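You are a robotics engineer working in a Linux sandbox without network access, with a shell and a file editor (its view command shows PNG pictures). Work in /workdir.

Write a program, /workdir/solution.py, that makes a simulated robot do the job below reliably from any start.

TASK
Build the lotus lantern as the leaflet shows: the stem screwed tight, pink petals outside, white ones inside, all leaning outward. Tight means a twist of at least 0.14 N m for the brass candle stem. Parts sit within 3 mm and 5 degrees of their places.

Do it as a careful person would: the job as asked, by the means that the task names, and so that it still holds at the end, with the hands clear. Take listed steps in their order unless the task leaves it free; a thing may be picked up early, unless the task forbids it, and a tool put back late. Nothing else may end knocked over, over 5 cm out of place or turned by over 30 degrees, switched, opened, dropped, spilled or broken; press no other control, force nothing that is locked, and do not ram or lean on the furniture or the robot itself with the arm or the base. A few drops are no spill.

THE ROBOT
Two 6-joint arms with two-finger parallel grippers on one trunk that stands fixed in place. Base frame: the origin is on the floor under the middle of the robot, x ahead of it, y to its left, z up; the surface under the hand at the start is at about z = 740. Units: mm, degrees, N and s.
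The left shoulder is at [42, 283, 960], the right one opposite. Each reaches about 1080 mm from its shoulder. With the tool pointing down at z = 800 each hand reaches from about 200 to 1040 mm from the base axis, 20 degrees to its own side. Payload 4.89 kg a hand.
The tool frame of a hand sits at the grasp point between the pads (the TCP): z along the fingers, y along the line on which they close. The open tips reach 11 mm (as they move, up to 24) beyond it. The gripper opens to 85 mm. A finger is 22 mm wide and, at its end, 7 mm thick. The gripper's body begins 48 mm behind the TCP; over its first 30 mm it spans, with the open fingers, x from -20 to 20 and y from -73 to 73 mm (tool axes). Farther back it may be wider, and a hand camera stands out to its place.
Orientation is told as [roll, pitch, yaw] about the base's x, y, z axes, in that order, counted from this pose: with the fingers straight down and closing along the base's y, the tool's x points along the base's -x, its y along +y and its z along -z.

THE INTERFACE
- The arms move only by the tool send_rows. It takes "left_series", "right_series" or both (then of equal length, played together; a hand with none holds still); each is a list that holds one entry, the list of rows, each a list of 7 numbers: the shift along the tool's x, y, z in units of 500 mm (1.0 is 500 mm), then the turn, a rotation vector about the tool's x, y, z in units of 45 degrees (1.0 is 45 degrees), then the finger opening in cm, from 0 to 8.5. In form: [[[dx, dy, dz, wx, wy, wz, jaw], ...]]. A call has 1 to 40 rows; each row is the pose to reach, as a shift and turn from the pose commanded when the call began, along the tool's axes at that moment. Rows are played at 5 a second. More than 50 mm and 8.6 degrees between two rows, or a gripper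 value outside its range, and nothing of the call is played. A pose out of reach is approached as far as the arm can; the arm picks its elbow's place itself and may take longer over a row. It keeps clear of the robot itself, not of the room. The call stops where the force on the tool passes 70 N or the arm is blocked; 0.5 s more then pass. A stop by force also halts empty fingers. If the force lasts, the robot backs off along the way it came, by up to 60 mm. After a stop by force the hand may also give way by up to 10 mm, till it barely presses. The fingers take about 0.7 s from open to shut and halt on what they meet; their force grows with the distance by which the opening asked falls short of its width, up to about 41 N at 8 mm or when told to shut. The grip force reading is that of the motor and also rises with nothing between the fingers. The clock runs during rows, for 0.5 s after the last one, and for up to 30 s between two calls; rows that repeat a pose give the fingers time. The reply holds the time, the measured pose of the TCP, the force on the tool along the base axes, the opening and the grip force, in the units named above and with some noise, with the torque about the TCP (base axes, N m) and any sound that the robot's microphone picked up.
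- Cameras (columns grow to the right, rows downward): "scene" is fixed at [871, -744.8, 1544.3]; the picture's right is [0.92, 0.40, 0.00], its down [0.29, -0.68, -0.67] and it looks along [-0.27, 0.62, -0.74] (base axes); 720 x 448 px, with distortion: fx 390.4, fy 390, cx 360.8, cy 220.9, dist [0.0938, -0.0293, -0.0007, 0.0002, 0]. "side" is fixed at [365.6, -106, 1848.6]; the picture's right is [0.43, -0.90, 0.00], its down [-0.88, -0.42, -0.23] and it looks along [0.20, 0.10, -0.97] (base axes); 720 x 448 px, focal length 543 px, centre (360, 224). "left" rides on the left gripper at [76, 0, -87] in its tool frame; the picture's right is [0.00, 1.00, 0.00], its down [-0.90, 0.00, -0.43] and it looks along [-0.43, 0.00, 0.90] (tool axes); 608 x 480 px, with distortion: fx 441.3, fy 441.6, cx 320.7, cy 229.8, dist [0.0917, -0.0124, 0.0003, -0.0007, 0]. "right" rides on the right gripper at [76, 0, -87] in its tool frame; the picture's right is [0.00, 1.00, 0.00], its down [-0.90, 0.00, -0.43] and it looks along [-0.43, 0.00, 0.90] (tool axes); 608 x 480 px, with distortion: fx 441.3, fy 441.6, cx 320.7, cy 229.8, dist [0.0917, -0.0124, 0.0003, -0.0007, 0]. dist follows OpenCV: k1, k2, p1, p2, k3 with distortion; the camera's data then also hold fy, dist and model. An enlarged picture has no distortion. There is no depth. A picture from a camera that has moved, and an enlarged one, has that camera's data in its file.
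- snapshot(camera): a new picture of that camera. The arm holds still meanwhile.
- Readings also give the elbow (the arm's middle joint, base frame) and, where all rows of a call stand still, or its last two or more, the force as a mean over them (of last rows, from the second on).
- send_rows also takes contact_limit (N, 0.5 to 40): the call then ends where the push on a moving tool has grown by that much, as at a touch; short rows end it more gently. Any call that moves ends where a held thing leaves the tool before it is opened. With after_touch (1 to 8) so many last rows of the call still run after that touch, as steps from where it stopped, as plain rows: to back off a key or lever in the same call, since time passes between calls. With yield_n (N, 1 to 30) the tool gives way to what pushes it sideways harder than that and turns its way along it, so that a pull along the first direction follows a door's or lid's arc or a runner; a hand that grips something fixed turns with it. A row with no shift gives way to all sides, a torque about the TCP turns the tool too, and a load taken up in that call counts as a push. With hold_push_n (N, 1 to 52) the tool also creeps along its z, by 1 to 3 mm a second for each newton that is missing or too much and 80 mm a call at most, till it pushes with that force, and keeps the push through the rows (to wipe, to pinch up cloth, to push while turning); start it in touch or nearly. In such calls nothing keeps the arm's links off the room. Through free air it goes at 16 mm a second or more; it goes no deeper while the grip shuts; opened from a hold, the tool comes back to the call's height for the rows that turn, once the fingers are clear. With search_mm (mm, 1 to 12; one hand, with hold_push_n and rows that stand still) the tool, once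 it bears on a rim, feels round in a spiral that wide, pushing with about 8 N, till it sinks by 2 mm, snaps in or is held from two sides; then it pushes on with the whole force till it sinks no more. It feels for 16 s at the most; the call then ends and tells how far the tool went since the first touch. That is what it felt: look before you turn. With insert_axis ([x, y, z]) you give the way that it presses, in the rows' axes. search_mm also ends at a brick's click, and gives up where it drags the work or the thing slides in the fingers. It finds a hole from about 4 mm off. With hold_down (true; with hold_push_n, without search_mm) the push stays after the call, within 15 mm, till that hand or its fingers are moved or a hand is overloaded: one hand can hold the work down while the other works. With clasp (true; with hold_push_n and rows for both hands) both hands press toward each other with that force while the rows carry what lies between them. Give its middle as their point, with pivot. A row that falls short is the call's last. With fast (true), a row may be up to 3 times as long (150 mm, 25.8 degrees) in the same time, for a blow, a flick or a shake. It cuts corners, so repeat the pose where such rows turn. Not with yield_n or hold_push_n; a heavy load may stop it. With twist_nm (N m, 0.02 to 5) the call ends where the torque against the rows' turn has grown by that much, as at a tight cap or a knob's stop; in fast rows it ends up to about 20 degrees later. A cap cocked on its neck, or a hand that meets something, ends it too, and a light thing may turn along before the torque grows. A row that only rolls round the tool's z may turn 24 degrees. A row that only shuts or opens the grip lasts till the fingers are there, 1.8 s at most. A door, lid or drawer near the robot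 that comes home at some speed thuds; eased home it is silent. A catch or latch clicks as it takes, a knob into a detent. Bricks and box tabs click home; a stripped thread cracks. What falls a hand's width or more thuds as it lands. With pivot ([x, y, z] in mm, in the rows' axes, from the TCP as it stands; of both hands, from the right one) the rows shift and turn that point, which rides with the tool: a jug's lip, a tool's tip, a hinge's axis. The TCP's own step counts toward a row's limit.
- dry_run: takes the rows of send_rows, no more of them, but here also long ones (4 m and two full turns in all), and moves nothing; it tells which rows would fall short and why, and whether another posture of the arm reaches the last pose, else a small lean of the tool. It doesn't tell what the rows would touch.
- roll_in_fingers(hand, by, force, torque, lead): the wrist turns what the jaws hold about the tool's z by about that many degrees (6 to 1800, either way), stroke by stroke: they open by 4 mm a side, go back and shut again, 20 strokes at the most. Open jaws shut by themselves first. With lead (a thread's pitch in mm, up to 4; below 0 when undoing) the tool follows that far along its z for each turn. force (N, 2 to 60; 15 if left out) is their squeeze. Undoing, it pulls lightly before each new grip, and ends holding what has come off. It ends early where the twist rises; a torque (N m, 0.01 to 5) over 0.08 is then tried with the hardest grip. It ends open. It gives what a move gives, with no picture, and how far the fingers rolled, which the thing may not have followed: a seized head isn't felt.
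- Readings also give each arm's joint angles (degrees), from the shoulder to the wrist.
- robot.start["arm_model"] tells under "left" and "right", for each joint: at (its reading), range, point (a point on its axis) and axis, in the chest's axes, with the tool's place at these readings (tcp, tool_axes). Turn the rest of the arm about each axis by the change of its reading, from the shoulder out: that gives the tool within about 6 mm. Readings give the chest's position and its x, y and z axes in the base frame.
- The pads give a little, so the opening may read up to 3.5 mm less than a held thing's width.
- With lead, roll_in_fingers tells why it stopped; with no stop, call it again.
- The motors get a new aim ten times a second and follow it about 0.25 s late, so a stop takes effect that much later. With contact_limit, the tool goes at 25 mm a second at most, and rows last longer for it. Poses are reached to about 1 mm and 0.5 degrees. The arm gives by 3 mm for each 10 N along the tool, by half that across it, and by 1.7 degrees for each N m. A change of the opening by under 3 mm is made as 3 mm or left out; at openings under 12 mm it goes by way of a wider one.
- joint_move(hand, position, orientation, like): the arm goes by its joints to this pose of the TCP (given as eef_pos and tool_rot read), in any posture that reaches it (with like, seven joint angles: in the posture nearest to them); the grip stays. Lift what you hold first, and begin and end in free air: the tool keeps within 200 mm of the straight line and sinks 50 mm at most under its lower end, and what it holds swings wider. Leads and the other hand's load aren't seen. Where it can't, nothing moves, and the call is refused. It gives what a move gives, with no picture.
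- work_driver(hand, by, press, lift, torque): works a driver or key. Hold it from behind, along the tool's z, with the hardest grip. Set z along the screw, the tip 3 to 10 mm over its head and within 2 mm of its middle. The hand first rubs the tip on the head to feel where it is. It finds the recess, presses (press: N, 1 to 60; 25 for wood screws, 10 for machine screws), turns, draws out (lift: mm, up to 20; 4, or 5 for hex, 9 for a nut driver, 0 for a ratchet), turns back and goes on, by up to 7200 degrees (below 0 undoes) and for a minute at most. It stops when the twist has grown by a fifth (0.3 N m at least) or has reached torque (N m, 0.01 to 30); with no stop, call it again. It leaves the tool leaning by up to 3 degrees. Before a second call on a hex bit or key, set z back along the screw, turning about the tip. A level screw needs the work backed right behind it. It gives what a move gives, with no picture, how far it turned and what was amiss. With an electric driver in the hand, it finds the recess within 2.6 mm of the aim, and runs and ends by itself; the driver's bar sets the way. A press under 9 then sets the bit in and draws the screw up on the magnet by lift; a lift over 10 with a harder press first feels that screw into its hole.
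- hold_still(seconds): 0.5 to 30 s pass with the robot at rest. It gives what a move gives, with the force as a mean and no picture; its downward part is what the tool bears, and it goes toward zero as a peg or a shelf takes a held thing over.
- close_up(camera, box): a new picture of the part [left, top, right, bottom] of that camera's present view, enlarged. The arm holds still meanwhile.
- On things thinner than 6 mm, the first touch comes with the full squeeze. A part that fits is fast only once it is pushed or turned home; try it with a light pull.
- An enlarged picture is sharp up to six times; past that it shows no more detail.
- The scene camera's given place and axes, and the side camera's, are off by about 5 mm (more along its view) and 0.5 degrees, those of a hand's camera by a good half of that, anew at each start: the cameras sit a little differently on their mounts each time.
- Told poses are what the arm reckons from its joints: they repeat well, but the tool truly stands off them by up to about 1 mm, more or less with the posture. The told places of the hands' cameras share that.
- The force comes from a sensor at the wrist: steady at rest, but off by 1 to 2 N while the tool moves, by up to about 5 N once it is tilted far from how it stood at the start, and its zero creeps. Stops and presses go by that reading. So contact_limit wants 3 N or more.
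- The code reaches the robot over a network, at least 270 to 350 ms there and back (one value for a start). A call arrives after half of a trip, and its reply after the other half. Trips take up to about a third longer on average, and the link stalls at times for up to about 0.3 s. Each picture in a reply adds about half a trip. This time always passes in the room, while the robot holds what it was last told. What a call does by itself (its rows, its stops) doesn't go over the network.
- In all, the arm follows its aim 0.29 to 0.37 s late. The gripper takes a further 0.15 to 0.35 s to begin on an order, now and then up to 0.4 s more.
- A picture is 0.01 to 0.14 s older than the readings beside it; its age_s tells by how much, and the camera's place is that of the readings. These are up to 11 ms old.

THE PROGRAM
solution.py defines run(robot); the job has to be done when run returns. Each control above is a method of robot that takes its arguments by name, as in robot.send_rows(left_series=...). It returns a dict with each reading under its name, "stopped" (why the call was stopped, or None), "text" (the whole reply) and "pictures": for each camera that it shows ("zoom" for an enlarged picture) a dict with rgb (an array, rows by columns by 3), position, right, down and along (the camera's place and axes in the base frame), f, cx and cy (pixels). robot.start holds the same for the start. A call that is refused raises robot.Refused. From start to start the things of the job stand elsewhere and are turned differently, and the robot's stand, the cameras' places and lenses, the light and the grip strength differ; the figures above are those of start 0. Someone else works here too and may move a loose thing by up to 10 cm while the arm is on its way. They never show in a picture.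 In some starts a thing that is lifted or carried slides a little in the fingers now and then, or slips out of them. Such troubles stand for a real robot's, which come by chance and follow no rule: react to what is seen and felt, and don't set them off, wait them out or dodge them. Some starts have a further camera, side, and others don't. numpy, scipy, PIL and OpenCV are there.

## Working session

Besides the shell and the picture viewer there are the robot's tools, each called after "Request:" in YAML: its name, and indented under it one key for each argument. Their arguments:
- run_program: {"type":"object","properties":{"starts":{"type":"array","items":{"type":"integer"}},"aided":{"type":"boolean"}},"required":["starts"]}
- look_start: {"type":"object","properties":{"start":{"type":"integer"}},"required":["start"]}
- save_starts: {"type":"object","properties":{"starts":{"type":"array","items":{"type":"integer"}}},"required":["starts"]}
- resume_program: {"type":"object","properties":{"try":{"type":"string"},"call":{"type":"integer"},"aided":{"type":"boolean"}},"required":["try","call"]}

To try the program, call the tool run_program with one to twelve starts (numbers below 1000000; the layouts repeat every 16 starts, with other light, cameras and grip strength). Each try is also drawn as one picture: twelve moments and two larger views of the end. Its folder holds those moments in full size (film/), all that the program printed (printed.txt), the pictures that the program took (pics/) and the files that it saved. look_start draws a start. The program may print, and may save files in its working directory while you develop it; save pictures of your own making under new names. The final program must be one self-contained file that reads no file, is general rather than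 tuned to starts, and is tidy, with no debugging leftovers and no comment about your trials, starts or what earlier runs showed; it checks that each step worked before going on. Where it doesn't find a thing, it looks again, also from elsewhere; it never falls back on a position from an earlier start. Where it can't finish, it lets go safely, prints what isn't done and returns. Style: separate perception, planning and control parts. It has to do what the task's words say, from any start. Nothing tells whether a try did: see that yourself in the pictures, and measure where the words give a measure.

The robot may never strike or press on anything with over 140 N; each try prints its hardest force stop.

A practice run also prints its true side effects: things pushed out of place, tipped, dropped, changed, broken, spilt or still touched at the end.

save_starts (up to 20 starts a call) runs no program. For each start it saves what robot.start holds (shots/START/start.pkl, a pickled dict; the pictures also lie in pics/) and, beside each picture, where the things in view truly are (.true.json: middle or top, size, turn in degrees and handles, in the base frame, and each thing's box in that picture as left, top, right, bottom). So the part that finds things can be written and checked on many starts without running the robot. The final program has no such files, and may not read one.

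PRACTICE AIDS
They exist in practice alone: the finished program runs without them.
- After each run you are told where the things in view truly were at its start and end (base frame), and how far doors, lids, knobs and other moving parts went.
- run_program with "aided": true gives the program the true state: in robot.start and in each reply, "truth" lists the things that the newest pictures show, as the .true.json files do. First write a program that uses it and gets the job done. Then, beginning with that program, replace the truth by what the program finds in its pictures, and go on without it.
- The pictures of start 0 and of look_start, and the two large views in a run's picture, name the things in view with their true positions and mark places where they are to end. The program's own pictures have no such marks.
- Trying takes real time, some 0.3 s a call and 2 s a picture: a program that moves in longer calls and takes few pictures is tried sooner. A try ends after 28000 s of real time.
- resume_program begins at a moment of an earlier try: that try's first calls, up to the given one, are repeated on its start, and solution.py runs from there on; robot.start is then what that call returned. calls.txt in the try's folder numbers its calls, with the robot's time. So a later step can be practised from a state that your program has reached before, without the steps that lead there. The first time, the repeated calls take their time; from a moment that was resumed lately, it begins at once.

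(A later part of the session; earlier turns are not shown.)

```bash
cd /workdir && cat src/37_check.py src/40_room.py
```

```text
# ======================================================================================
# Perception: the whole scene, and second looks at single things
# ======================================================================================

def surroundings(part):
    """Points that a picture of the part should hold."""
    return part.middle + 1.2 * (part.cloud - part.middle)


def find_again(views, scene, part):
    """A part about where it was last seen or left, if the views bear that out; else None."""
    near = views_of(views, part.cloud[::4], 3)
    if not near:
        return None
    if part.tipped:
        found = fit_turned(near, part)
    elif part.kind in ROUND:
        found = fit_round(part.kind, near, part.pose)
    else:
        found = fit_widely(near, part, scene.screen())
    good = found.support > 0.4 and any(looks_like(found, view) for view in near)
    return found if good else None


def candidates(kind, views, scene, former, thorough):
    """Parts of a kind that the views show, or None."""
    if kind in PETAL:
        yield from find_petals(kind, views, scene, thorough)
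    else:
        yield find_turned(kind, views, scene) if thorough else find_round(kind, views, scene)
    for part in former:
        if part.kind == kind and not any(same_part(part, other) for other in scene.loose):
            yield find_again(views, scene, part)


def find_parts(views, scene, former=(), thorough=False):
    """Add the missing parts to a scene; `former` are hints.

    A thorough search also tries the attitudes that a fall may end in; it needs close views."""
    for kind in SHAPE:
        new = (part for part in candidates(kind, views, scene, former, thorough) if part
               and not any(same_part(part, other) for other in scene.built + scene.loose))
        for part in itertools.islice(new, scene.missing(kind)):
            scene.loose.append(part)
    scene.outline_ground()


def suspect_spots(views, scene, last_trouble):
    """Where missing parts may lie, the likeliest place first; no two lie close together."""
    spots = odd_spots(views, scene, 25, 12)
    if last_trouble is not None:
        spots.insert(4, np.r_[last_trouble[:2], TABLE_Z + 18])
        ranks = np.arange(len(spots)) + np.linalg.norm(spots - spots[4], axis=1) / 20
        spots = [spots[i] for i in np.argsort(ranks)]
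    return [spot for i, spot in enumerate(spots)
            if all(np.linalg.norm(spot - other) > 45 for other in spots[:i])]


def refit_base(views, scene, *others, about=None):
    """The base again, by its free slots, if it is close to where it was."""
    behind_parts = scene.screen(*others)
    taken = np.array([scene.seat(place)[:3, 3] for place in scene.filled if place[0] in PETAL]
                     + [np.zeros(3)])

    def hidden(points, eye):
        return behind_parts(points, eye) | (cdist(points[:, :2], taken[:, :2]).min(axis=1) < 11)

    def fit_from(guess):
        return fit_shape(BASE, views, guess, guess if about is None else about,
                         [3, 3, 0.2, 0.01, 0.01, 1.0], (2.5, 1.5, 1, 0.6), hidden)

    fit = fit_from(scene.base)
    if fit.support < 0.8 and len(views) == 1 and about is None:
        fit = max(fit, fit_from(darkest_slots(views[0], scene.base, 9, 24)),
                  key=lambda fit: fit.support)
    return fit


def track_base(views, scene):
    """The base wherever it now is, turned so that the petals that were set keep their slots."""
    petals = [(fit_seated(views, scene, place), place)
              for place in scene.filled if place[0] in PETAL]
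    fit = refit_base(views, scene)
    by_slots = fit.support > 0.45 and fit.evidence > 12
    by_petals = sum(part.support > 0.35 and gap_between(part.pose, scene.seat(place))[0] < 4
                    for part, place in petals) > max(1, len(petals) / 2)
    if by_petals or by_slots:
        return scene.base if by_petals or gap_between(fit.pose, scene.base)[0] < 3 else fit.pose
    base = find_base(views)
    if base is None:
        return None

    def agreement(turned):
        moved = replace(scene, base=turned)
        return (sum(fit_seated(views, moved, place).support
                    for place in scene.filled if place[0] in PETAL)
                - gap_between(turned, scene.base)[1] / 1000)
    return max((base @ pose_of(rotation=turn_z(60 * k)) for k in range(6)), key=agreement)


def fit_near(views, part, spread, hidden=None, reaches=(4, 3, 2, 1, 0.6)):
    """A petal again, close to where it is thought to be.  `spread`: shifts, then turns."""
    frame = pose_of(part.middle, part.pose[:3, :3])
    fit = fit_shape(PETAL[part.kind], views, part.pose, frame, spread, reaches, hidden)
    return Part(part.kind, fit.pose, fit.support)


def fit_rings(views, part, spread, axes=np.eye(3)):
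    """A round part in close views.  Its rings are easily mixed up, so it takes several guesses.

    `spread`: shifts along the `axes`, then tilts about the first two."""
    steps = grid(*([0, -3, 3, -6, 6] if free >= 3 else [0] for free in spread[:3]))
    best = Part(part.kind, part.pose, 0.0)
    for step in sorted(steps, key=np.linalg.norm):
        guess = shifted(part.pose, axes @ step)
        fit = fit_shape(RINGS[part.kind], views, guess, pose_of(guess[:3, 3], axes),
                        [*spread, 0.01], (3, 2, 1, 0.6))
        if fit.support > best.support + 0.03:
            best = Part(part.kind, fit.pose, fit.support)
        if best.support > 0.76:
            break
    return best


def fit_widely(views, part, hidden=None):
    """Like fit_near(), but for a petal that may have tipped or slid a good deal."""
    best = fit_near(views, part, (3, 3, 3, 5, 3, 3), hidden)
    if best.support < 0.65:
        frame = pose_of(part.middle, part.pose[:3, :3])
        steps = np.diag([7, 7, 7, 14, 14, 14])
        for step in (*steps, *-steps, 2 * steps[3], -2 * steps[3]):
            guess = Part(part.kind, frame @ motion_of(step) @ inverse(frame) @ part.pose)
            fit = fit_near(views, guess, (6, 6, 6, 12, 12, 12), hidden, (7, 5, 3, 2, 1, 0.6))
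            if fit.support > best.support + 0.03:
                best = fit
    return best


def refit_loose(view, scene, part):
    """A loose part in a close view; None if it isn't about where it was."""
    if part.kind in ROUND:
        found = (fit_turned([view], part) if part.tipped
                 else fit_rings([view], part, (4, 4, 0.2, 0.01, 0.01)))
        return found if found.support > SURE else None
    hidden = scene.screen(*(other for other in scene.loose if other is not part))
    found = fit_petal(part.kind, [view], part.pose, (4, 4, 0.8, 2, 3, 4), (4, 3, 2, 1, 0.6),
                      hidden=hidden)
    if found.support < 0.62:
        found = max(found, fit_widely([view], part, hidden), key=lambda fit: fit.support)
    return found if found.support > 0.45 else None


def fit_seated(views, scene, place):
    """A part in its place in the lantern."""
    part = Part(place[0], scene.seat(place))
    if part.kind in ROUND:
        return fit_rings(views, part, (2, 2, 3, 1, 1))
    others = replace(scene, filled=[other for other in scene.filled if other != place])
    return fit_near(views, part, (2, 2, 2, 4, 2, 2), others.screen())


def review_places(views, scene):
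    """Update which places are filled.  A petal that stands askew counts as loose again."""
    for kind in SHAPE:
        for place in places_of(kind):
            filled = place in scene.filled
            if (ON_TOP.get(kind), 0) in scene.filled or (kind == "stem" and not filled):
                continue                # it is covered, or has yet to be tightened
            part = fit_seated(views, scene, place)
            seated = part.support > (0.4 if filled else SURE) and is_seated(part, scene, place)
            if seated and not filled:
                scene.filled.append(place)
                scene.loose = [other for other in scene.loose if not same_part(other, part)]
            elif filled and not seated:
                scene.filled.remove(place)
                scene.loose.append(part)


def is_on_stud(part, scene):
    return part.kind == "stem" and np.linalg.norm((part.pose - scene.base)[:2, 3]) < 5


def is_seated(part, scene, place):
    """Whether a part stands in its place, within what a picture can tell."""
    offset = inverse(scene.seat(place, lean=0)) @ part.pose
    if part.kind in ROUND:
        return np.linalg.norm(offset[:2, 3]) < 3 and -6 < offset[2, 3] < 2.8
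    return (np.all(np.abs(offset[:3, 3]) < [3.5, 3.5, 3.0]) and abs(pitch_of(offset)) < 7
            and abs(offset[0, 2]) < np.sin(np.radians(5)))
# ======================================================================================
# Planning: keeping clear of things on the way
# ======================================================================================

FAR = 40.0                              # a clearance that is plenty
TRAVEL_CLEARANCE, NARROW_PASSAGE = 18.0, 4.0
LEAST_LEEWAY = 3.0
ROW_SHIFT, ROW_TURN = 46.0, 8.2
PARKINGS = np.array([[480.0, 450.0, 1050.0], [620.0, 620.0, 1200.0], [330.0, 600.0, 1120.0]])


def parkings(hand):
    """Where an idle hand may rest, the nearest place first."""
    return [pose_of(place * [1, SIDE[hand], 1], TOOL_DOWN) for place in PARKINGS]


@dataclass
class Load:
    """A part in a hand, with its pose in the tool frame and the width that the fingers feel."""
    kind: str
    pose: np.ndarray
    width: float

    def cloud(self, tool):
        return transform(tool @ self.pose, SHAPE[self.kind].cloud)

    def tool_for(self, pose):
        return pose @ inverse(self.pose)


def figure_of(kinematics, tool, opening, load=None):
    """An arm as balls (x, y, z, radius), for the other arm to keep off."""
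    hand = transform(tool, hand_points(round(opening))[0])
    balls = [np.c_[hand, np.full(len(hand), 3.0)]]
    posture = kinematics.solve(tool)
    if posture:
        balls.append(np.c_[posture.balls, posture.radii + 10])
    if load:
        cloud = load.cloud(tool)
        balls.append(np.c_[cloud, np.zeros(len(cloud))])
    return np.concatenate(balls)


class Room:
    """What an arm has to keep off: the things of a scene, and perhaps the other arm."""

    def __init__(self, scene, without=(), figure=np.zeros((0, 4))):
        parts = [part for part in scene.built + scene.loose if part not in without]
        drums = [part for part in parts if part.kind in ROUND and not part.tipped]
        self.drums = np.array([(*scene.base[:2, 3], BASE_RADIUS, BASE_TOP)]
                              + [(*part.pose[:2, 3], ROUND[part.kind].radius, part.pose[2, 3])
                                 for part in drums])
        self.racks = [(inverse(pose), np.r_[shape.half, 0]) for shape, pose in scene.racks]
        self.to_leaflet = None if scene.leaflet is None else inverse(scene.leaflet)
        others = np.concatenate([part.cloud for part in parts if part not in drums]
                                + [np.zeros((1, 3))])
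        self.points = np.concatenate([others, figure[:, :3]])
        self.radii = np.concatenate([np.full(len(others), 0.5), figure[:, 3]])
        self.tree = cKDTree(self.points)

    def solid_distances(self, points):
        """From the base, the round parts, the boards, the leaflet, the wall and the next desk."""
        x, y, z = points.T
        gaps = [np.maximum(cdist(points[:, :2], self.drums[:, :2]) - self.drums[:, 2],
                           z[:, None] - self.drums[:, 3]).min(axis=1),
                np.maximum(WORK_HALF_SIZE[1] - np.abs(y - WORK_MIDDLE[1]), z - TABLE_Z - 70)]
        gaps += [box_distances(transform(to_rack, points), -half - 100 * UP, half)
                 for to_rack, half in self.racks]
        if self.to_leaflet is not None:
            x, y, z = transform(self.to_leaflet, points).T
            depth, _, height = LEAFLET.TOP
            face = (z * depth - x * height) / np.hypot(depth, height)
            gaps += [np.max([face, np.abs(y) - LEAFLET.HALF_WIDTH, z - height], axis=0) - 4,
                     LEAFLET.WALL - x]
        return np.min(gaps, axis=0)

    def distances(self, points):
        return np.minimum(self.solid_distances(points), self.tree.query(points)[0] - 2)

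    def distance_to(self, cloud):
        return self.distances(cloud).min()

    def clearance(self, kinematics, tool, opening, load=None):
        """The least gap around the arm, the hand and its load; negative where they don't fit.

        The fingers' ends may go close to things and right down to the table, the rest may not."""
        posture = kinematics.solve(tool)
        if posture is None or posture.leeway < 0:
            return -FAR
        points, slim = hand_points(round(opening))
        hand, boxes = transform(tool, points), gripper_boxes(opening)
        local = transform(inverse(tool), self.points)
        near = box_distances(local, boxes.min(axis=(0, 1)), boxes.max(axis=(0, 1))) < FAR + self.radii
        hand[slim, 2] += 4
        gaps = [np.minimum(self.solid_distances(hand), hand[:, 2] - TABLE_Z) - 3 * ~slim,
                box_distances(local[near, None], boxes[:, 0], boxes[:, 1])
                - self.radii[near, None] - 3 * ~SLIM_BOXES,
                np.minimum(self.solid_distances(posture.balls), posture.balls[:, 2] - TABLE_Z)
                - posture.radii - 8,
                (cdist(posture.balls, self.points) - self.radii).min(axis=1) - posture.radii - 8]
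        if load:
            cloud = load.cloud(tool)
            gaps += [self.distance_to(cloud), cloud[:, 2] - TABLE_Z]
        return min(np.min(gap, initial=FAR) for gap in gaps)

    def clearance_along(self, kinematics, tools, opening, load=None, enough=0.0):
        """The least clearance at these poses; it gives up at the first one below `enough`."""
        least = FAR
        for tool in tools:
            least = min(least, self.clearance(kinematics, tool, opening, load))
            if least < enough:
                break
        return least


def line(start, goal, step=ROW_SHIFT):
    """Evenly spaced poses on the shortest way from `start` (left out) to `goal`."""
    distance, angle = gap_between(start, goal)
    count = int(max(1, np.ceil(distance / step), np.ceil(angle / ROW_TURN)))
    return [blend(start, goal, (k + 1) / count) for k in range(count)]


def glide(kinematics, start, goal):
    """Like line(), but the wrist rolls the way round that its range allows.  None if it can't."""
    ends = [kinematics.solve(pose) for pose in (start, goal)]
    if None in ends:
        return None
    swing = unit(np.cross(start[:3, 2], goal[:3, 2])) * angle_between(start[:3, 2], goal[:3, 2])
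    count = len(line(start, goal))
    while count < 150:
        path = [start]
        for share in np.arange(1, count + 1) / count:
            pose = pose_of(start[:3, 3] + share * (goal - start)[:3, 3],
                           turn(share * swing) @ start[:3, :3])
            posture = kinematics.solve(pose)
            if posture is None:
                return None
            roll = ends[0].roll + share * (ends[1].roll - ends[0].roll)
            path.append(pose @ pose_of(rotation=turn_z((roll - posture.roll) * kinematics.mirror[1])))
        excess = max(gap_between(a, b)[1] for a, b in zip(path, path[1:])) / ROW_TURN
        if excess <= 1:
            return path[1:-1] + [goal]
        count = int(np.ceil(count * excess))
    return None


def raised(pose, height):
    return shifted(pose, max(0.0, height - pose[2, 3]) * UP)


def ways_between(kinematics, start, goal):
    """Paths that go up, across and down to the goal, the lowest first."""
    ends = [[raised(start, height), raised(goal, height)]
            for height in (0, *(TABLE_Z + np.array([130, 170, 220, 290, 400])))]
    bent = [[a, pose_of([520, (a + b)[1, 3] / 2, max(a[2, 3], b[2, 3])], blend(a, b, 0.5)[:3, :3]), b]
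            for a, b in ends[3:]]
    for corners in ends + bent:
        path = []
        for a, b in zip([start] + corners, corners + [goal]):
            leg = [] if max(gap_between(a, b)) < 0.1 else glide(kinematics, a, b)
            if leg is None:
                break
            path += path[-1:] * bool(leg) + leg
        else:
            yield path or [goal]


def route(room, kinematics, start, goal, opening, load=None):
    """The lowest way to the goal that is well clear, else the widest one; None if there is none."""
    at_start, at_goal = (room.clearance(kinematics, pose, opening, load) for pose in (start, goal))
    if at_goal < 0:
        return None
    plenty = min(TRAVEL_CLEARANCE, at_start - 2, at_goal - 2)
    widest, best = min(NARROW_PASSAGE, plenty), None
    for path in ways_between(kinematics, start, goal):
        between = [blend(a, b, 0.5) for a, b in zip([start] + path, path)]
        clearance = room.clearance_along(kinematics, path + between, opening, load, widest)
        if clearance >= plenty:
            return path
        if clearance > widest + (best is not None):
            widest, best = clearance, path
    return best


def camera_tool(target, bearing, dip, distance, mount=CAMERA_MOUNT):
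    """The tool pose from which a hand's camera looks at a target, along this bearing and dip."""
    along = np.cos(np.radians(dip)) * heading(bearing) - np.sin(np.radians(dip)) * UP
    right = heading(bearing + 90)
    camera = pose_of(target - distance * along, np.c_[right, np.cross(along, right), along])
    return camera @ inverse(mount)
```

```bash
cd /workdir && cat src/45_jobs.py
```

```text
# ======================================================================================
# Planning: which part next, by which hand and with which grip
# ======================================================================================

FINGER_PLAY = 9.0                       # the fingers come this much wider than the part
RELEASE_PLAY = 6.0                      # and leave it this much wider
LOOK_BACK = 70.0                        # a hand looks at a part from this far before its grip
HOVER = 100.0                           # a petal arrives this high over its seat
TIP_HEIGHT = 0.7                        # of the fingertips over what a part lies on
MOST_LEAN = 48.0                        # of a hand that lays something down
LANTERN_BERTH = 235.0                   # other work is done this far from the lantern's middle
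SETTING_LEANS = {"pink": (-20, -10, -28, -35, 0, -42), "white": (15, 25, 5, -5, 35, -12)}
NUDGES = np.array([(20, 0), (-20, 0), (30, 0), (-30, 0), (0, 30), (0, -30), (45, 0), (-45, 0),
                   (0, 55), (0, -55), (0, 90), (0, -90)], float)
NO_WAY = 1e4


@dataclass(frozen=True)
class Grip:
    """A way to put the fingers to a part.

    For a round part: "rim" from its top; "flank" across it while it lies tipped.
    For a petal: "waist" by its edges, fit for setting it in; "tab" by the ends of its tab, fit
    for handing it over; "across" only to move it away; and, to push it, "tip" with open fingers
    astride and "heel" with shut ones behind it.
    The hand leans by `angle` about the part's x axis, and is turned by `yaw` about its z axis."""
    kind: str
    style: str
    angle: float = 0.0
    camera_inside: bool = True
    cost: float = 0.0
    yaw: float = 0.0

    @property
    def width(self):
        whole = SHAPE[self.kind].width
        return {"tab": 16.0, "tip": 0.37 * whole, "heel": 0.0}.get(self.style, whole)

    @property
    def opening(self):
        return 0.0 if self.style == "heel" else self.width + FINGER_PLAY

    @property
    def depths(self):
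        """How far the fingertips should reach past their point of the part, and at least."""
        if self.style == "rim":
            return ROUND[self.kind].grip_depth, 5.0
        return {"flank": (5.0, 1.0), "waist": (9.0, 2.5), "tab": (6.5, 0.3), "across": (7.0, 1.2),
                "tip": (4.0, -2.0), "heel": (6.0, -2.0)}[self.style]

    @property
    def point(self):
        """The point, in the part's frame, that comes between the fingers."""
        shape = SHAPE[self.kind]
        if self.kind in ROUND:
            return shape.waist * (self.style == "flank")
        return {"tab": 6.5 * UP, "tip": shape.tip,
                "heel": -16 * unit(shape.tip)}.get(self.style, shape.waist)

    @cached_property
    def pose(self):
        """Of the tool in the part's frame."""
        rotation = turn_z(self.yaw) @ turn_x(-self.angle) @ turn_z(90 if self.camera_inside else -90)
        return backed(pose_of(self.point, rotation @ TOOL_DOWN),
                      finger_reach(self.width) - self.depths[0])

    def tool_on(self, part):
        """The tool's pose for this grip; the fingers stay level if the part is nearly so."""
        tool = part.pose @ self.pose
        level = tool[:3, 1] * [1, 1, 0]
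        roll = min(angle_between(tool[:3, 1], level), 8.0)
        return turned_about(tool, turn(roll * unit(np.cross(tool[:3, 1], level))),
                            transform(part.pose, self.point))

    def following(self, before, after):
        """This grip once a part was seen better; one from above keeps its way through the room."""
        if self.style in ("rim", "flank", "waist"):
            return self
        return replace(self, angle=self.angle + wrap(pitch_of(after.pose) - pitch_of(before.pose)))

    @property
    def load(self):
        return Load(self.kind, inverse(self.pose), self.width)


@lru_cache(maxsize=None)
def setting_grips(kind):
    if kind in ROUND:
        return [Grip(kind, "rim", cost=abs(yaw) / 90, yaw=yaw - 90) for yaw in range(-165, 180, 15)]
    return [Grip(kind, "waist", lean, inside, 1.5 * rank + (0 if inside else 14))
            for rank, lean in enumerate(SETTING_LEANS[kind]) for inside in (True, False)]


def pitch_of(pose):
    return float(np.degrees(np.arctan2(pose[2, 1], pose[2, 2])))


def upright_grips(part, style):
    """Grips from about straight above on a petal as it lies."""
    return [Grip(part.kind, style, pitch_of(part.pose) + tilt, inside, abs(tilt) / 4 + inside)
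            for tilt in (0, -12, 12, -24, 24) for inside in (False, True)]


def righting_grips(part):
    """Grips on a tipped part from the side of its top; the more they lean, the farther it turns."""
    pitch = angle_between(part.pose[:3, 2], UP)
    return [Grip(part.kind, "flank", pitch - lean, cost=max(0, pitch - lean - MOST_LEAN) / 3, yaw=yaw)
            for lean in (40, 32, 24, 12, 0) for yaw in (range(0, 360, 45) if pitch > 170 else [0])]


def tightness(clearance):
    """The cost of having this little room."""
    return NO_WAY if clearance < 0 else 4 * max(0.0, 3.8 - clearance)


def lies_under(lower, upper):
    """Whether one part would lift the other one with it."""
    near = cdist(lower.cloud[:, :2], upper.cloud[:, :2]) < 3.5
    above = (upper.cloud[:, 2] - lower.cloud[:, 2:])[near]
    return len(above) > 5 and above.mean() > 0


def tip_height(scene, tool, width):
    """How high the fingertips stay over the floor while they shut on, or leave, this width."""
    ys = np.array([width, width + FINGER_PLAY + 14]) / 2
    tips = transform(tool, grid([-11, 0, 11], np.r_[ys, -ys], [finger_reach(width)]))
    return float(np.min(tips[:, 2] - scene.floor(tips)))


@dataclass
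class Pick:
    """Where a hand is to shut on a part."""
    part: Part
    hand: str
    grip: Grip
    tool: np.ndarray
    cost: float

    def load(self, tool):
        """How the part sits in a hand that shut on it at this pose; shutting centres it."""
        pose = inverse(tool) @ self.part.pose
        off_centre = transform(pose, self.grip.point)[1]
        return Load(self.part.kind, shifted(pose, [0, -off_centre, 0]), self.grip.width)


@dataclass
class Job:
    """Take a part; perhaps hand it over at a meeting pose; set it in its place, or else aside.

    With a `nudge` (see nudged()) the part isn't taken, but pushed over the table."""
    pick: Pick
    place: tuple = None
    second_grip: Grip = None
    meeting: np.ndarray = None
    nudge: np.ndarray = None


def nudged(pose, part, nudge):
    """A pose that goes with a petal as it swings round its tab and slides the way it points."""
    (angle, distance), tab = nudge, part.pose[:3, 3]
    return shifted(turned_about(pose, turn_z(angle), tab),
                   distance * unit((part.middle - tab) * [1, 1, 0]))


class Planner:
    def __init__(self, kinematics):
        self.kinematics = kinematics
        self.parked = {hand: [kinematics[hand].solve(pose) for pose in parkings(hand)]
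                       for hand in HANDS}
        self.failed_picks, self.failed_settings, self.laid_aside = [], [], []
        self.crowding = {}

    def strain(self, hand, tool):
        """The cost of a posture near the arm's limits, or near the other arm while that rests."""
        posture = self.kinematics[hand].solve(tool)
        if posture is None or posture.leeway < LEAST_LEEWAY:
            return NO_WAY
        apart = max(map(posture.distance_to, self.parked[OTHER[hand]]))
        if apart < 35:
            return NO_WAY
        return 0.3 * max(0.0, 14 - posture.leeway) + 0.1 * max(0.0, 90 - apart)

    def viewpoints(self, scene, spot, distance):
        """A hand, and poses from which its camera sees a spot from sides that lie far apart."""
        room = Room(scene)
        around = [camera_tool(spot, bearing, 54, distance) for bearing in range(-135, 136, 15)]
        tools = {hand: [tool for tool in around if self.strain(hand, tool) < 3 and room.clearance(
            self.kinematics[hand], tool, WIDE_OPEN) > TRAVEL_CLEARANCE] for hand in HANDS}
        hand = max(HANDS, key=lambda hand: len(tools[hand]) + SIDE[hand] * spot[1] / 100)
        chosen = np.linspace(0, len(tools[hand]) - 1, min(4, len(tools[hand])))
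        return hand, [tools[hand][round(i)] for i in chosen]

    # ---- taking a part

    def pick(self, scene, room, part, hand, grip):
        """The pick with this hand and grip, or None if there is no room for it."""
        centred = grip.tool_on(part)
        if centred[2, 2] > -0.55:
            return None
        cost = max(self.strain(hand, backed(centred, back)) for back in (0, LOOK_BACK))
        if cost >= NO_WAY:
            return None

        def squeezed_in(sidestep):
            """The cost and the pose with the fingers this far off the middle."""
            tool = shifted(centred, sidestep * centred[:3, 1])
            lack = max(0.0, TIP_HEIGHT - tip_height(scene, tool, grip.width)) / -tool[2, 2]
            if lack > grip.depths[0] - grip.depths[1]:
                return NO_WAY, tool
            tool = backed(tool, lack)
            way = [backed(tool, back) for back in (0, 10, 25, 45)] + [shifted(tool, 55 * UP)]
            clearance = room.clearance_along(self.kinematics[hand], way, grip.opening)
            return tightness(clearance) + 0.25 * lack ** 2 + abs(sidestep), tool

        squeeze, tool = squeezed_in(0)
        if squeeze > 7:
            squeeze, tool = min((squeeze, tool), squeezed_in(-3), squeezed_in(3),
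                                key=lambda way: way[0])
        if squeeze >= NO_WAY or room.clearance(self.kinematics[hand], backed(tool, LOOK_BACK),
                                               WIDE_OPEN) < 2:
            return None
        cost += squeeze + grip.cost - SIDE[hand] * tool[1, 3] / 250
        cost += sum(3 + 12 * (old.hand == hand and gap_between(old.tool, tool)[1] < 8)
                    for old in self.failures(part))
        return Pick(part, hand, grip, tool, cost)

    def failures(self, part):
        return [old for old in self.failed_picks if old.part.kind == part.kind
                and (part.kind in ROUND or np.linalg.norm(old.part.middle - part.middle) < 12)]

    def picks(self, scene, room, part, grips):
        found = [self.pick(scene, room, part, hand, grip) for hand in HANDS for grip in grips]
        return sorted(filter(None, found), key=lambda pick: pick.cost)

    def useful_picks(self, scene, room, part):
        """Picks after which the part can go to the lantern."""
        tabs = upright_grips(part, "tab") if part.kind in PETAL else []
        return self.picks(scene, room, part, setting_grips(part.kind) + tabs)

    # ---- setting it in

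    def setting_cost(self, scene, room, hand, load, place):
        kinematics = self.kinematics[hand]
        tool = load.tool_for(scene.seat(place, lean=0))
        way = ([shifted(tool, height * UP) for height in (0, 15, 35, 60, HOVER)]
               + [backed(tool, back) for back in (15, 35, LOOK_BACK)])
        cost = max(self.strain(hand, pose) for pose in (tool, way[4], way[-1]))
        if cost < NO_WAY:
            cost += tightness(room.clearance_along(kinematics, way, load.width + RELEASE_PLAY))
        return cost + 8 * self.failed_settings.count((hand, place))

    def lookout(self, scene, hand, load, place):
        """Where to hold a petal over its slot so that the hand's camera sees both, and if it does."""
        mouth, room = slot_pose(scene.base, *place), Room(scene)
        slot = transform(mouth, grid([-8, 0, 8], [-2.5, 0, 2.5, 4.5], [0]))

        def hidden(tool):
            eye = (tool @ CAMERA_MOUNT)[:3, 3]
            return scene.screen(Part(load.kind, tool @ load.pose))(slot, eye).mean()

        tools = [load.tool_for(mouth @ pose_of([0, outward, 16])) for outward in (0, 5, 10, 16)]
        tool = min(tools[:1] + [tool for tool in tools[1:] if room.clearance(
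            self.kinematics[hand], tool, load.width, load) > 4], key=hidden)
        return tool, hidden(tool) < 0.3

    def round_seat(self, scene, hand, load):
        """The pose for a round part in its place that suits the hand best; it may turn at will."""
        room, seat = Room(scene), scene.seat((load.kind, 0))
        kinematics = self.kinematics[hand]

        def cost(pose):
            tool = load.tool_for(pose)
            return (self.strain(hand, tool) + gap_between(tool, pose_of(rotation=TOOL_DOWN))[1] / 30
                    + tightness(room.clearance(kinematics, tool, WIDE_OPEN)))
        return min((seat @ pose_of(rotation=turn_z(yaw)) for yaw in range(0, 360, 15)), key=cost)

    def meeting_pose(self, scene, pick, second_grip):
        """Where, over the table and off the lantern, a petal can pass from hand to hand."""
        giver, taker = pick.hand, OTHER[pick.hand]
        holds = {giver: inverse(pick.part.pose) @ pick.tool, taker: second_grip.pose}
        openings = {giver: pick.grip.opening, taker: second_grip.opening}
        room = Room(scene, [pick.part])

        def way(hand, pose):
            return [backed(pose @ holds[hand], back) for back in (0, 35, LOOK_BACK)]

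        def suits(hand, pose):
            return (all(self.strain(hand, tool) < 2 for tool in way(hand, pose)[::2])
                    and room.clearance_along(self.kinematics[hand], way(hand, pose), 65,
                                             enough=20) >= 20)

        def passes(hand, pose):
            """Whether a hand can come and go while the other one holds the petal."""
            other = OTHER[hand]
            figure = figure_of(self.kinematics[other], pose @ holds[other], openings[other])
            return Room(scene, [pick.part], figure).clearance_along(
                self.kinematics[hand], way(hand, pose), openings[hand]) >= 4

        apart = wrap(pick.grip.angle - second_grip.angle)
        attitude = (turn_z(0 if apart * SIDE[giver] > 0 else 180)
                    @ turn_x(second_grip.angle + apart / 2))
        spots = scene.spots(70, 30)
        from_lantern = np.linalg.norm(spots[:, :2] - scene.base[:2, 3], axis=1)
        detour = np.linalg.norm(spots - pick.part.middle, axis=1) + from_lantern
        spots = spots[np.argsort(detour + 10 * np.maximum(LANTERN_BERTH - from_lantern, 0))][:24]
        for yaws in ((0, -20, 20), (-45, 45, -70, 70)):
            poses = (pose_of(spot + height * UP, turn_z(yaw) @ attitude)
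                     for spot, height, yaw in itertools.product(spots, (75, 130), yaws))
            suitable = (pose for pose in poses if all(suits(hand, pose) for hand in HANDS))
            for pose in itertools.islice(suitable, 12):
                if all(passes(hand, pose) for hand in HANDS):
                    return pose
        return None

    def petal_job(self, scene, parts):
        """Shares the free slots out among the loose petals, and returns the job to begin with."""
        room, kind = Room(scene), parts[0].kind
        places, grips = scene.free_places(kind), setting_grips(kind)
        setting = {(hand, grip, place): self.setting_cost(scene, room, hand, grip.load, place)
                   for hand in HANDS for grip in grips for place in places}
        options = {}
        for i, part in enumerate(parts):
            picks = self.useful_picks(scene, room, part)
            for j, place in enumerate(places):
                way = np.linalg.norm(scene.seat(place)[:3, 3] - part.middle) / 150
                jobs = [(way + pick.cost + setting[pick.hand, pick.grip, place], Job(pick, place))
                        for pick in picks if pick.grip.style == "waist"]
                jobs += [(way + 16 + pick.cost + grip.cost + setting[OTHER[pick.hand], grip, place],
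                          Job(pick, place, grip))
                         for pick in picks if pick.grip.style == "tab" for grip in grips]
                options[i, j] = sorted((job for job in jobs if job[0] < NO_WAY / 2),
                                       key=lambda job: job[0])
        costs = np.array([[options[i, j][0][0] if options[i, j] else 100.0
                           for j in range(len(places))] for i in range(len(parts))])
        shares = set(zip(*linear_sum_assignment(costs + self.doubts(parts)[:, None])))
        hurry = self.urgencies(scene, parts)
        for i, j in sorted(options, key=lambda ij: (-hurry[ij[0]] + costs[ij] / 10
                                                    + 3 * (ij not in shares))):
            for _, job in options[i, j][:4]:
                if job.second_grip:
                    job.meeting = self.meeting_pose(scene, job.pick, job.second_grip)
                if job.second_grip is None or job.meeting is not None:
                    return job
        return None

    @staticmethod
    def doubts(parts):
        return np.array([60 * max(0.0, 0.5 - part.support) for part in parts])

    def urgencies(self, scene, parts):
        """Petals near the lantern go first; doubtful, awkward and covered ones go last."""
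        return [-np.linalg.norm(part.middle - scene.base[:3, 3]) / 200 - doubt / 5
                - len(self.failures(part))
                - 10 * any(lies_under(part, other) for other in scene.loose if other is not part)
                for part, doubt in zip(parts, self.doubts(parts))]

    # ---- moving it out of the way

    def outlook(self, scene, part):
        """For each hand, the cost of its best useful pick of a part once the pink petals stand."""
        grown = replace(scene, filled=scene.filled + scene.free_places("pink"))
        room = Room(grown, [part])
        crowded = room.tree.query(part.cloud)[0].min() < 18
        picks = [] if crowded else self.useful_picks(grown, room, part)
        return [min([30.0] + [pick.cost for pick in picks if pick.hand == hand]) for hand in HANDS]

    def crowds_lantern(self, scene, part):
        """Whether a petal is in the way of the pink ones, or would be out of reach beside them."""
        if part not in self.crowding:
            distance = np.linalg.norm(part.cloud[:, :2] - scene.base[:2, 3], axis=1).min()
            self.crowding[part] = (distance < LANTERN_BERTH - 20 and min(
                self.outlook(replace(scene, loose=[]), part)) > 17)
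        return self.crowding[part]

    def resting_place(self, scene, hand, load, near):
        """A free place on the table or a board where the hand can lay its load down."""
        room, kinematics, shape = Room(scene), self.kinematics[hand], SHAPE[load.kind]
        if load.kind in ROUND:
            leaning = [turn_y(lean) @ TOOL_DOWN @ load.pose[:3, :3]
                       for lean in span(-MOST_LEAN, MOST_LEAN, 2)]
            rest = shape.resting(max(leaning, key=lambda rotation: rotation[2, 2]))
        else:
            lean = pitch_of(load.pose) + 180
            lean += np.clip(wrap(shape.rests[0] - lean), -MOST_LEAN, MOST_LEAN)
            rest = shape.resting(turn_x(lean))
        rest = shifted(rest, -Part(load.kind, rest).middle * [1, 1, 0])
        spots = scene.spots(25, 35)
        spots = spots[np.linalg.norm(spots[:, :2] - scene.base[:2, 3], axis=1) > LANTERN_BERTH - 35]
        spots[:, 2] = scene.floor(spots) - TABLE_Z
        spots = spots[np.argsort(np.linalg.norm(spots - near, axis=1) / 2 + np.abs(spots[:, 1])
                                 + 8 * spots[:, 2])]
        free = room.tree.query(spots + TABLE_Z * UP)[0]
        usable = []
        for berth in (30, 16):
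            for spot, yaw in itertools.product(spots[free > berth + 15], range(0, 360, 45)):
                part = Part(load.kind, pose_of(spot, turn_z(yaw)) @ rest)
                if not self.is_free(scene, room, part, berth):
                    continue
                tool = load.tool_for(part.pose)
                tool = shifted(tool, max(0.0, -tip_height(scene, tool, load.width)) * UP)
                way = [shifted(tool, up * UP) for up in (4, 30, 60)]
                if self.strain(hand, way[0]) > 1 or room.clearance_along(
                        kinematics, way, load.width + RELEASE_PLAY, enough=3) < 3:
                    continue
                costs = self.outlook(scene, part)
                usable.append((2 * min(costs) + max(costs), part.pose))
                if usable[-1][0] < 9 or len(usable) >= 30:
                    return min(usable, key=lambda place: place[0])[1]
        return min(usable, key=lambda place: place[0])[1] if usable else None

    @staticmethod
    def is_free(scene, room, part, berth):
        """Whether a part would lie on one level, with this much room all round it."""
        around = (part.cloud[::6, None] + circle(berth, count=8)).reshape(-1, 3)
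        floor = scene.floor(around)
        if floor.min() != floor.max() or floor[0] == BASE_TOP:
            return False
        around[:, 2] = floor + 6
        return (room.solid_distances(around).min() > 0
                and room.tree.query(part.cloud)[0].min() > berth)

    def any_picks(self, scene, room, part):
        grips = righting_grips(part) if part.tipped else setting_grips(part.kind)
        if part.kind in PETAL:
            grips = upright_grips(part, "tab") + upright_grips(part, "across") + grips
        return self.picks(scene, room, part, grips)

    def clearing_job(self, scene, parts):
        """A job that moves one of these parts to a free place, unless that was done in vain."""
        room = Room(scene)
        parts = [part for part in parts
                 if sum(same_part(part, laid) for laid in self.laid_aside) < 2]
        for part in sorted(parts, key=lambda part: any(
                lies_under(part, other) for other in scene.loose if other is not part)):
            for pick in self.any_picks(scene, room, part):
                return Job(pick)
        return None

    def nudges(self, scene, part):
        """The nudges for which there is room, each with the petal as it would then lie."""
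        room = Room(scene, [part])
        leeway = min(3.0, room.distance_to(part.cloud) - 2)
        picks = {style: self.picks(scene, Room(scene), part, upright_grips(part, style))
                 for style in ("tip", "heel")}
        for nudge in NUDGES:
            steps = np.outer([0.25, 0.5, 0.75, 1.0], nudge)
            stages = [Part(part.kind, nudged(part.pose, part, step)) for step in steps]
            if (min(room.distance_to(stage.cloud) for stage in stages) < leeway
                    or scene.inset(stages[-1].middle) < -25):
                continue
            for pick in picks["heel" if nudge[1] > 0 else "tip"]:
                way = [nudged(pick.tool, part, step) for step in steps]
                if room.clearance_along(self.kinematics[pick.hand], way, pick.grip.opening) > 0:
                    yield Job(pick, nudge=nudge), stages[-1]
                    break

    def nudging_job(self, scene, parts):
        """A nudge after which one of the lying petals offers a grip, or at least has more room."""
        second_best, most_room = None, 2.0
        for part in parts:
            if part.kind in ROUND or part.pose[2, 2] > 0.93:
                continue
            room = Room(scene, [part])
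            for job, moved in self.nudges(scene, part):
                if any(pick.cost < 14 for pick in self.any_picks(scene, room, moved)):
                    return job
                gain = np.mean(room.distances(moved.cloud) - room.distances(part.cloud))
                if gain > most_room:
                    second_best, most_room = job, gain
        return second_best

    # ---- the order of things

    def freeing_job(self, scene, parts):
        """A job that makes room for a grip on one of these parts."""
        neighbours = [other for other in scene.loose if other not in parts and any(
            cdist(other.cloud, part.cloud).min() < 45 for part in parts)]
        return (self.clearing_job(scene, parts) or self.clearing_job(scene, neighbours)
                or self.nudging_job(scene, parts + neighbours))

    def next_job(self, scene, kind):
        """The next job towards having the parts of this kind in their places."""
        parts = [part for part in scene.loose if part.kind == kind]
        if not parts:
            return None
        if kind in ROUND:
            picks = self.useful_picks(scene, Room(scene), parts[0])
            return Job(picks[0], (kind, 0)) if picks else self.freeing_job(scene, parts)
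        crowding = [part for part in scene.loose if part.kind in PETAL
                    and scene.free_places("pink") and self.crowds_lantern(scene, part)]
        crowding.sort(key=lambda part: part.kind == kind)
        only_one = [part.kind for part in crowding] == [kind]
        job = (only_one and self.petal_job(scene, crowding) or self.freeing_job(scene, crowding)
               or self.petal_job(scene, parts) or self.freeing_job(scene, parts))
        if job and len(self.failures(job.pick.part)) >= 3:
            return self.nudging_job(scene, [job.pick.part]) or job
        return job


class HoleSearch:
    """Where to try next for a hole whose place is known only roughly."""

    def __init__(self, doubt, play):
        self.play = np.array(play)
        self.spots = grid(*[np.linspace(-3, 3, 25) * doubt] * 2)
        self.belief = np.exp(-0.5 * np.sum((self.spots / doubt) ** 2, axis=1)) + 0.01

    def chances(self, offsets):
        """Of going in from each offset, were the hole at each of the spots."""
        return np.exp(-np.sum(((offsets[:, None] - self.spots) / self.play) ** 2, axis=2) ** 2)

    def next_offset(self):
        return np.r_[self.spots[np.argmax(self.chances(self.spots) @ self.belief)], 0.0]

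    def rule_out(self, offset):
        self.belief *= 1 - 0.85 * self.chances(offset[None, :2])[0]
```

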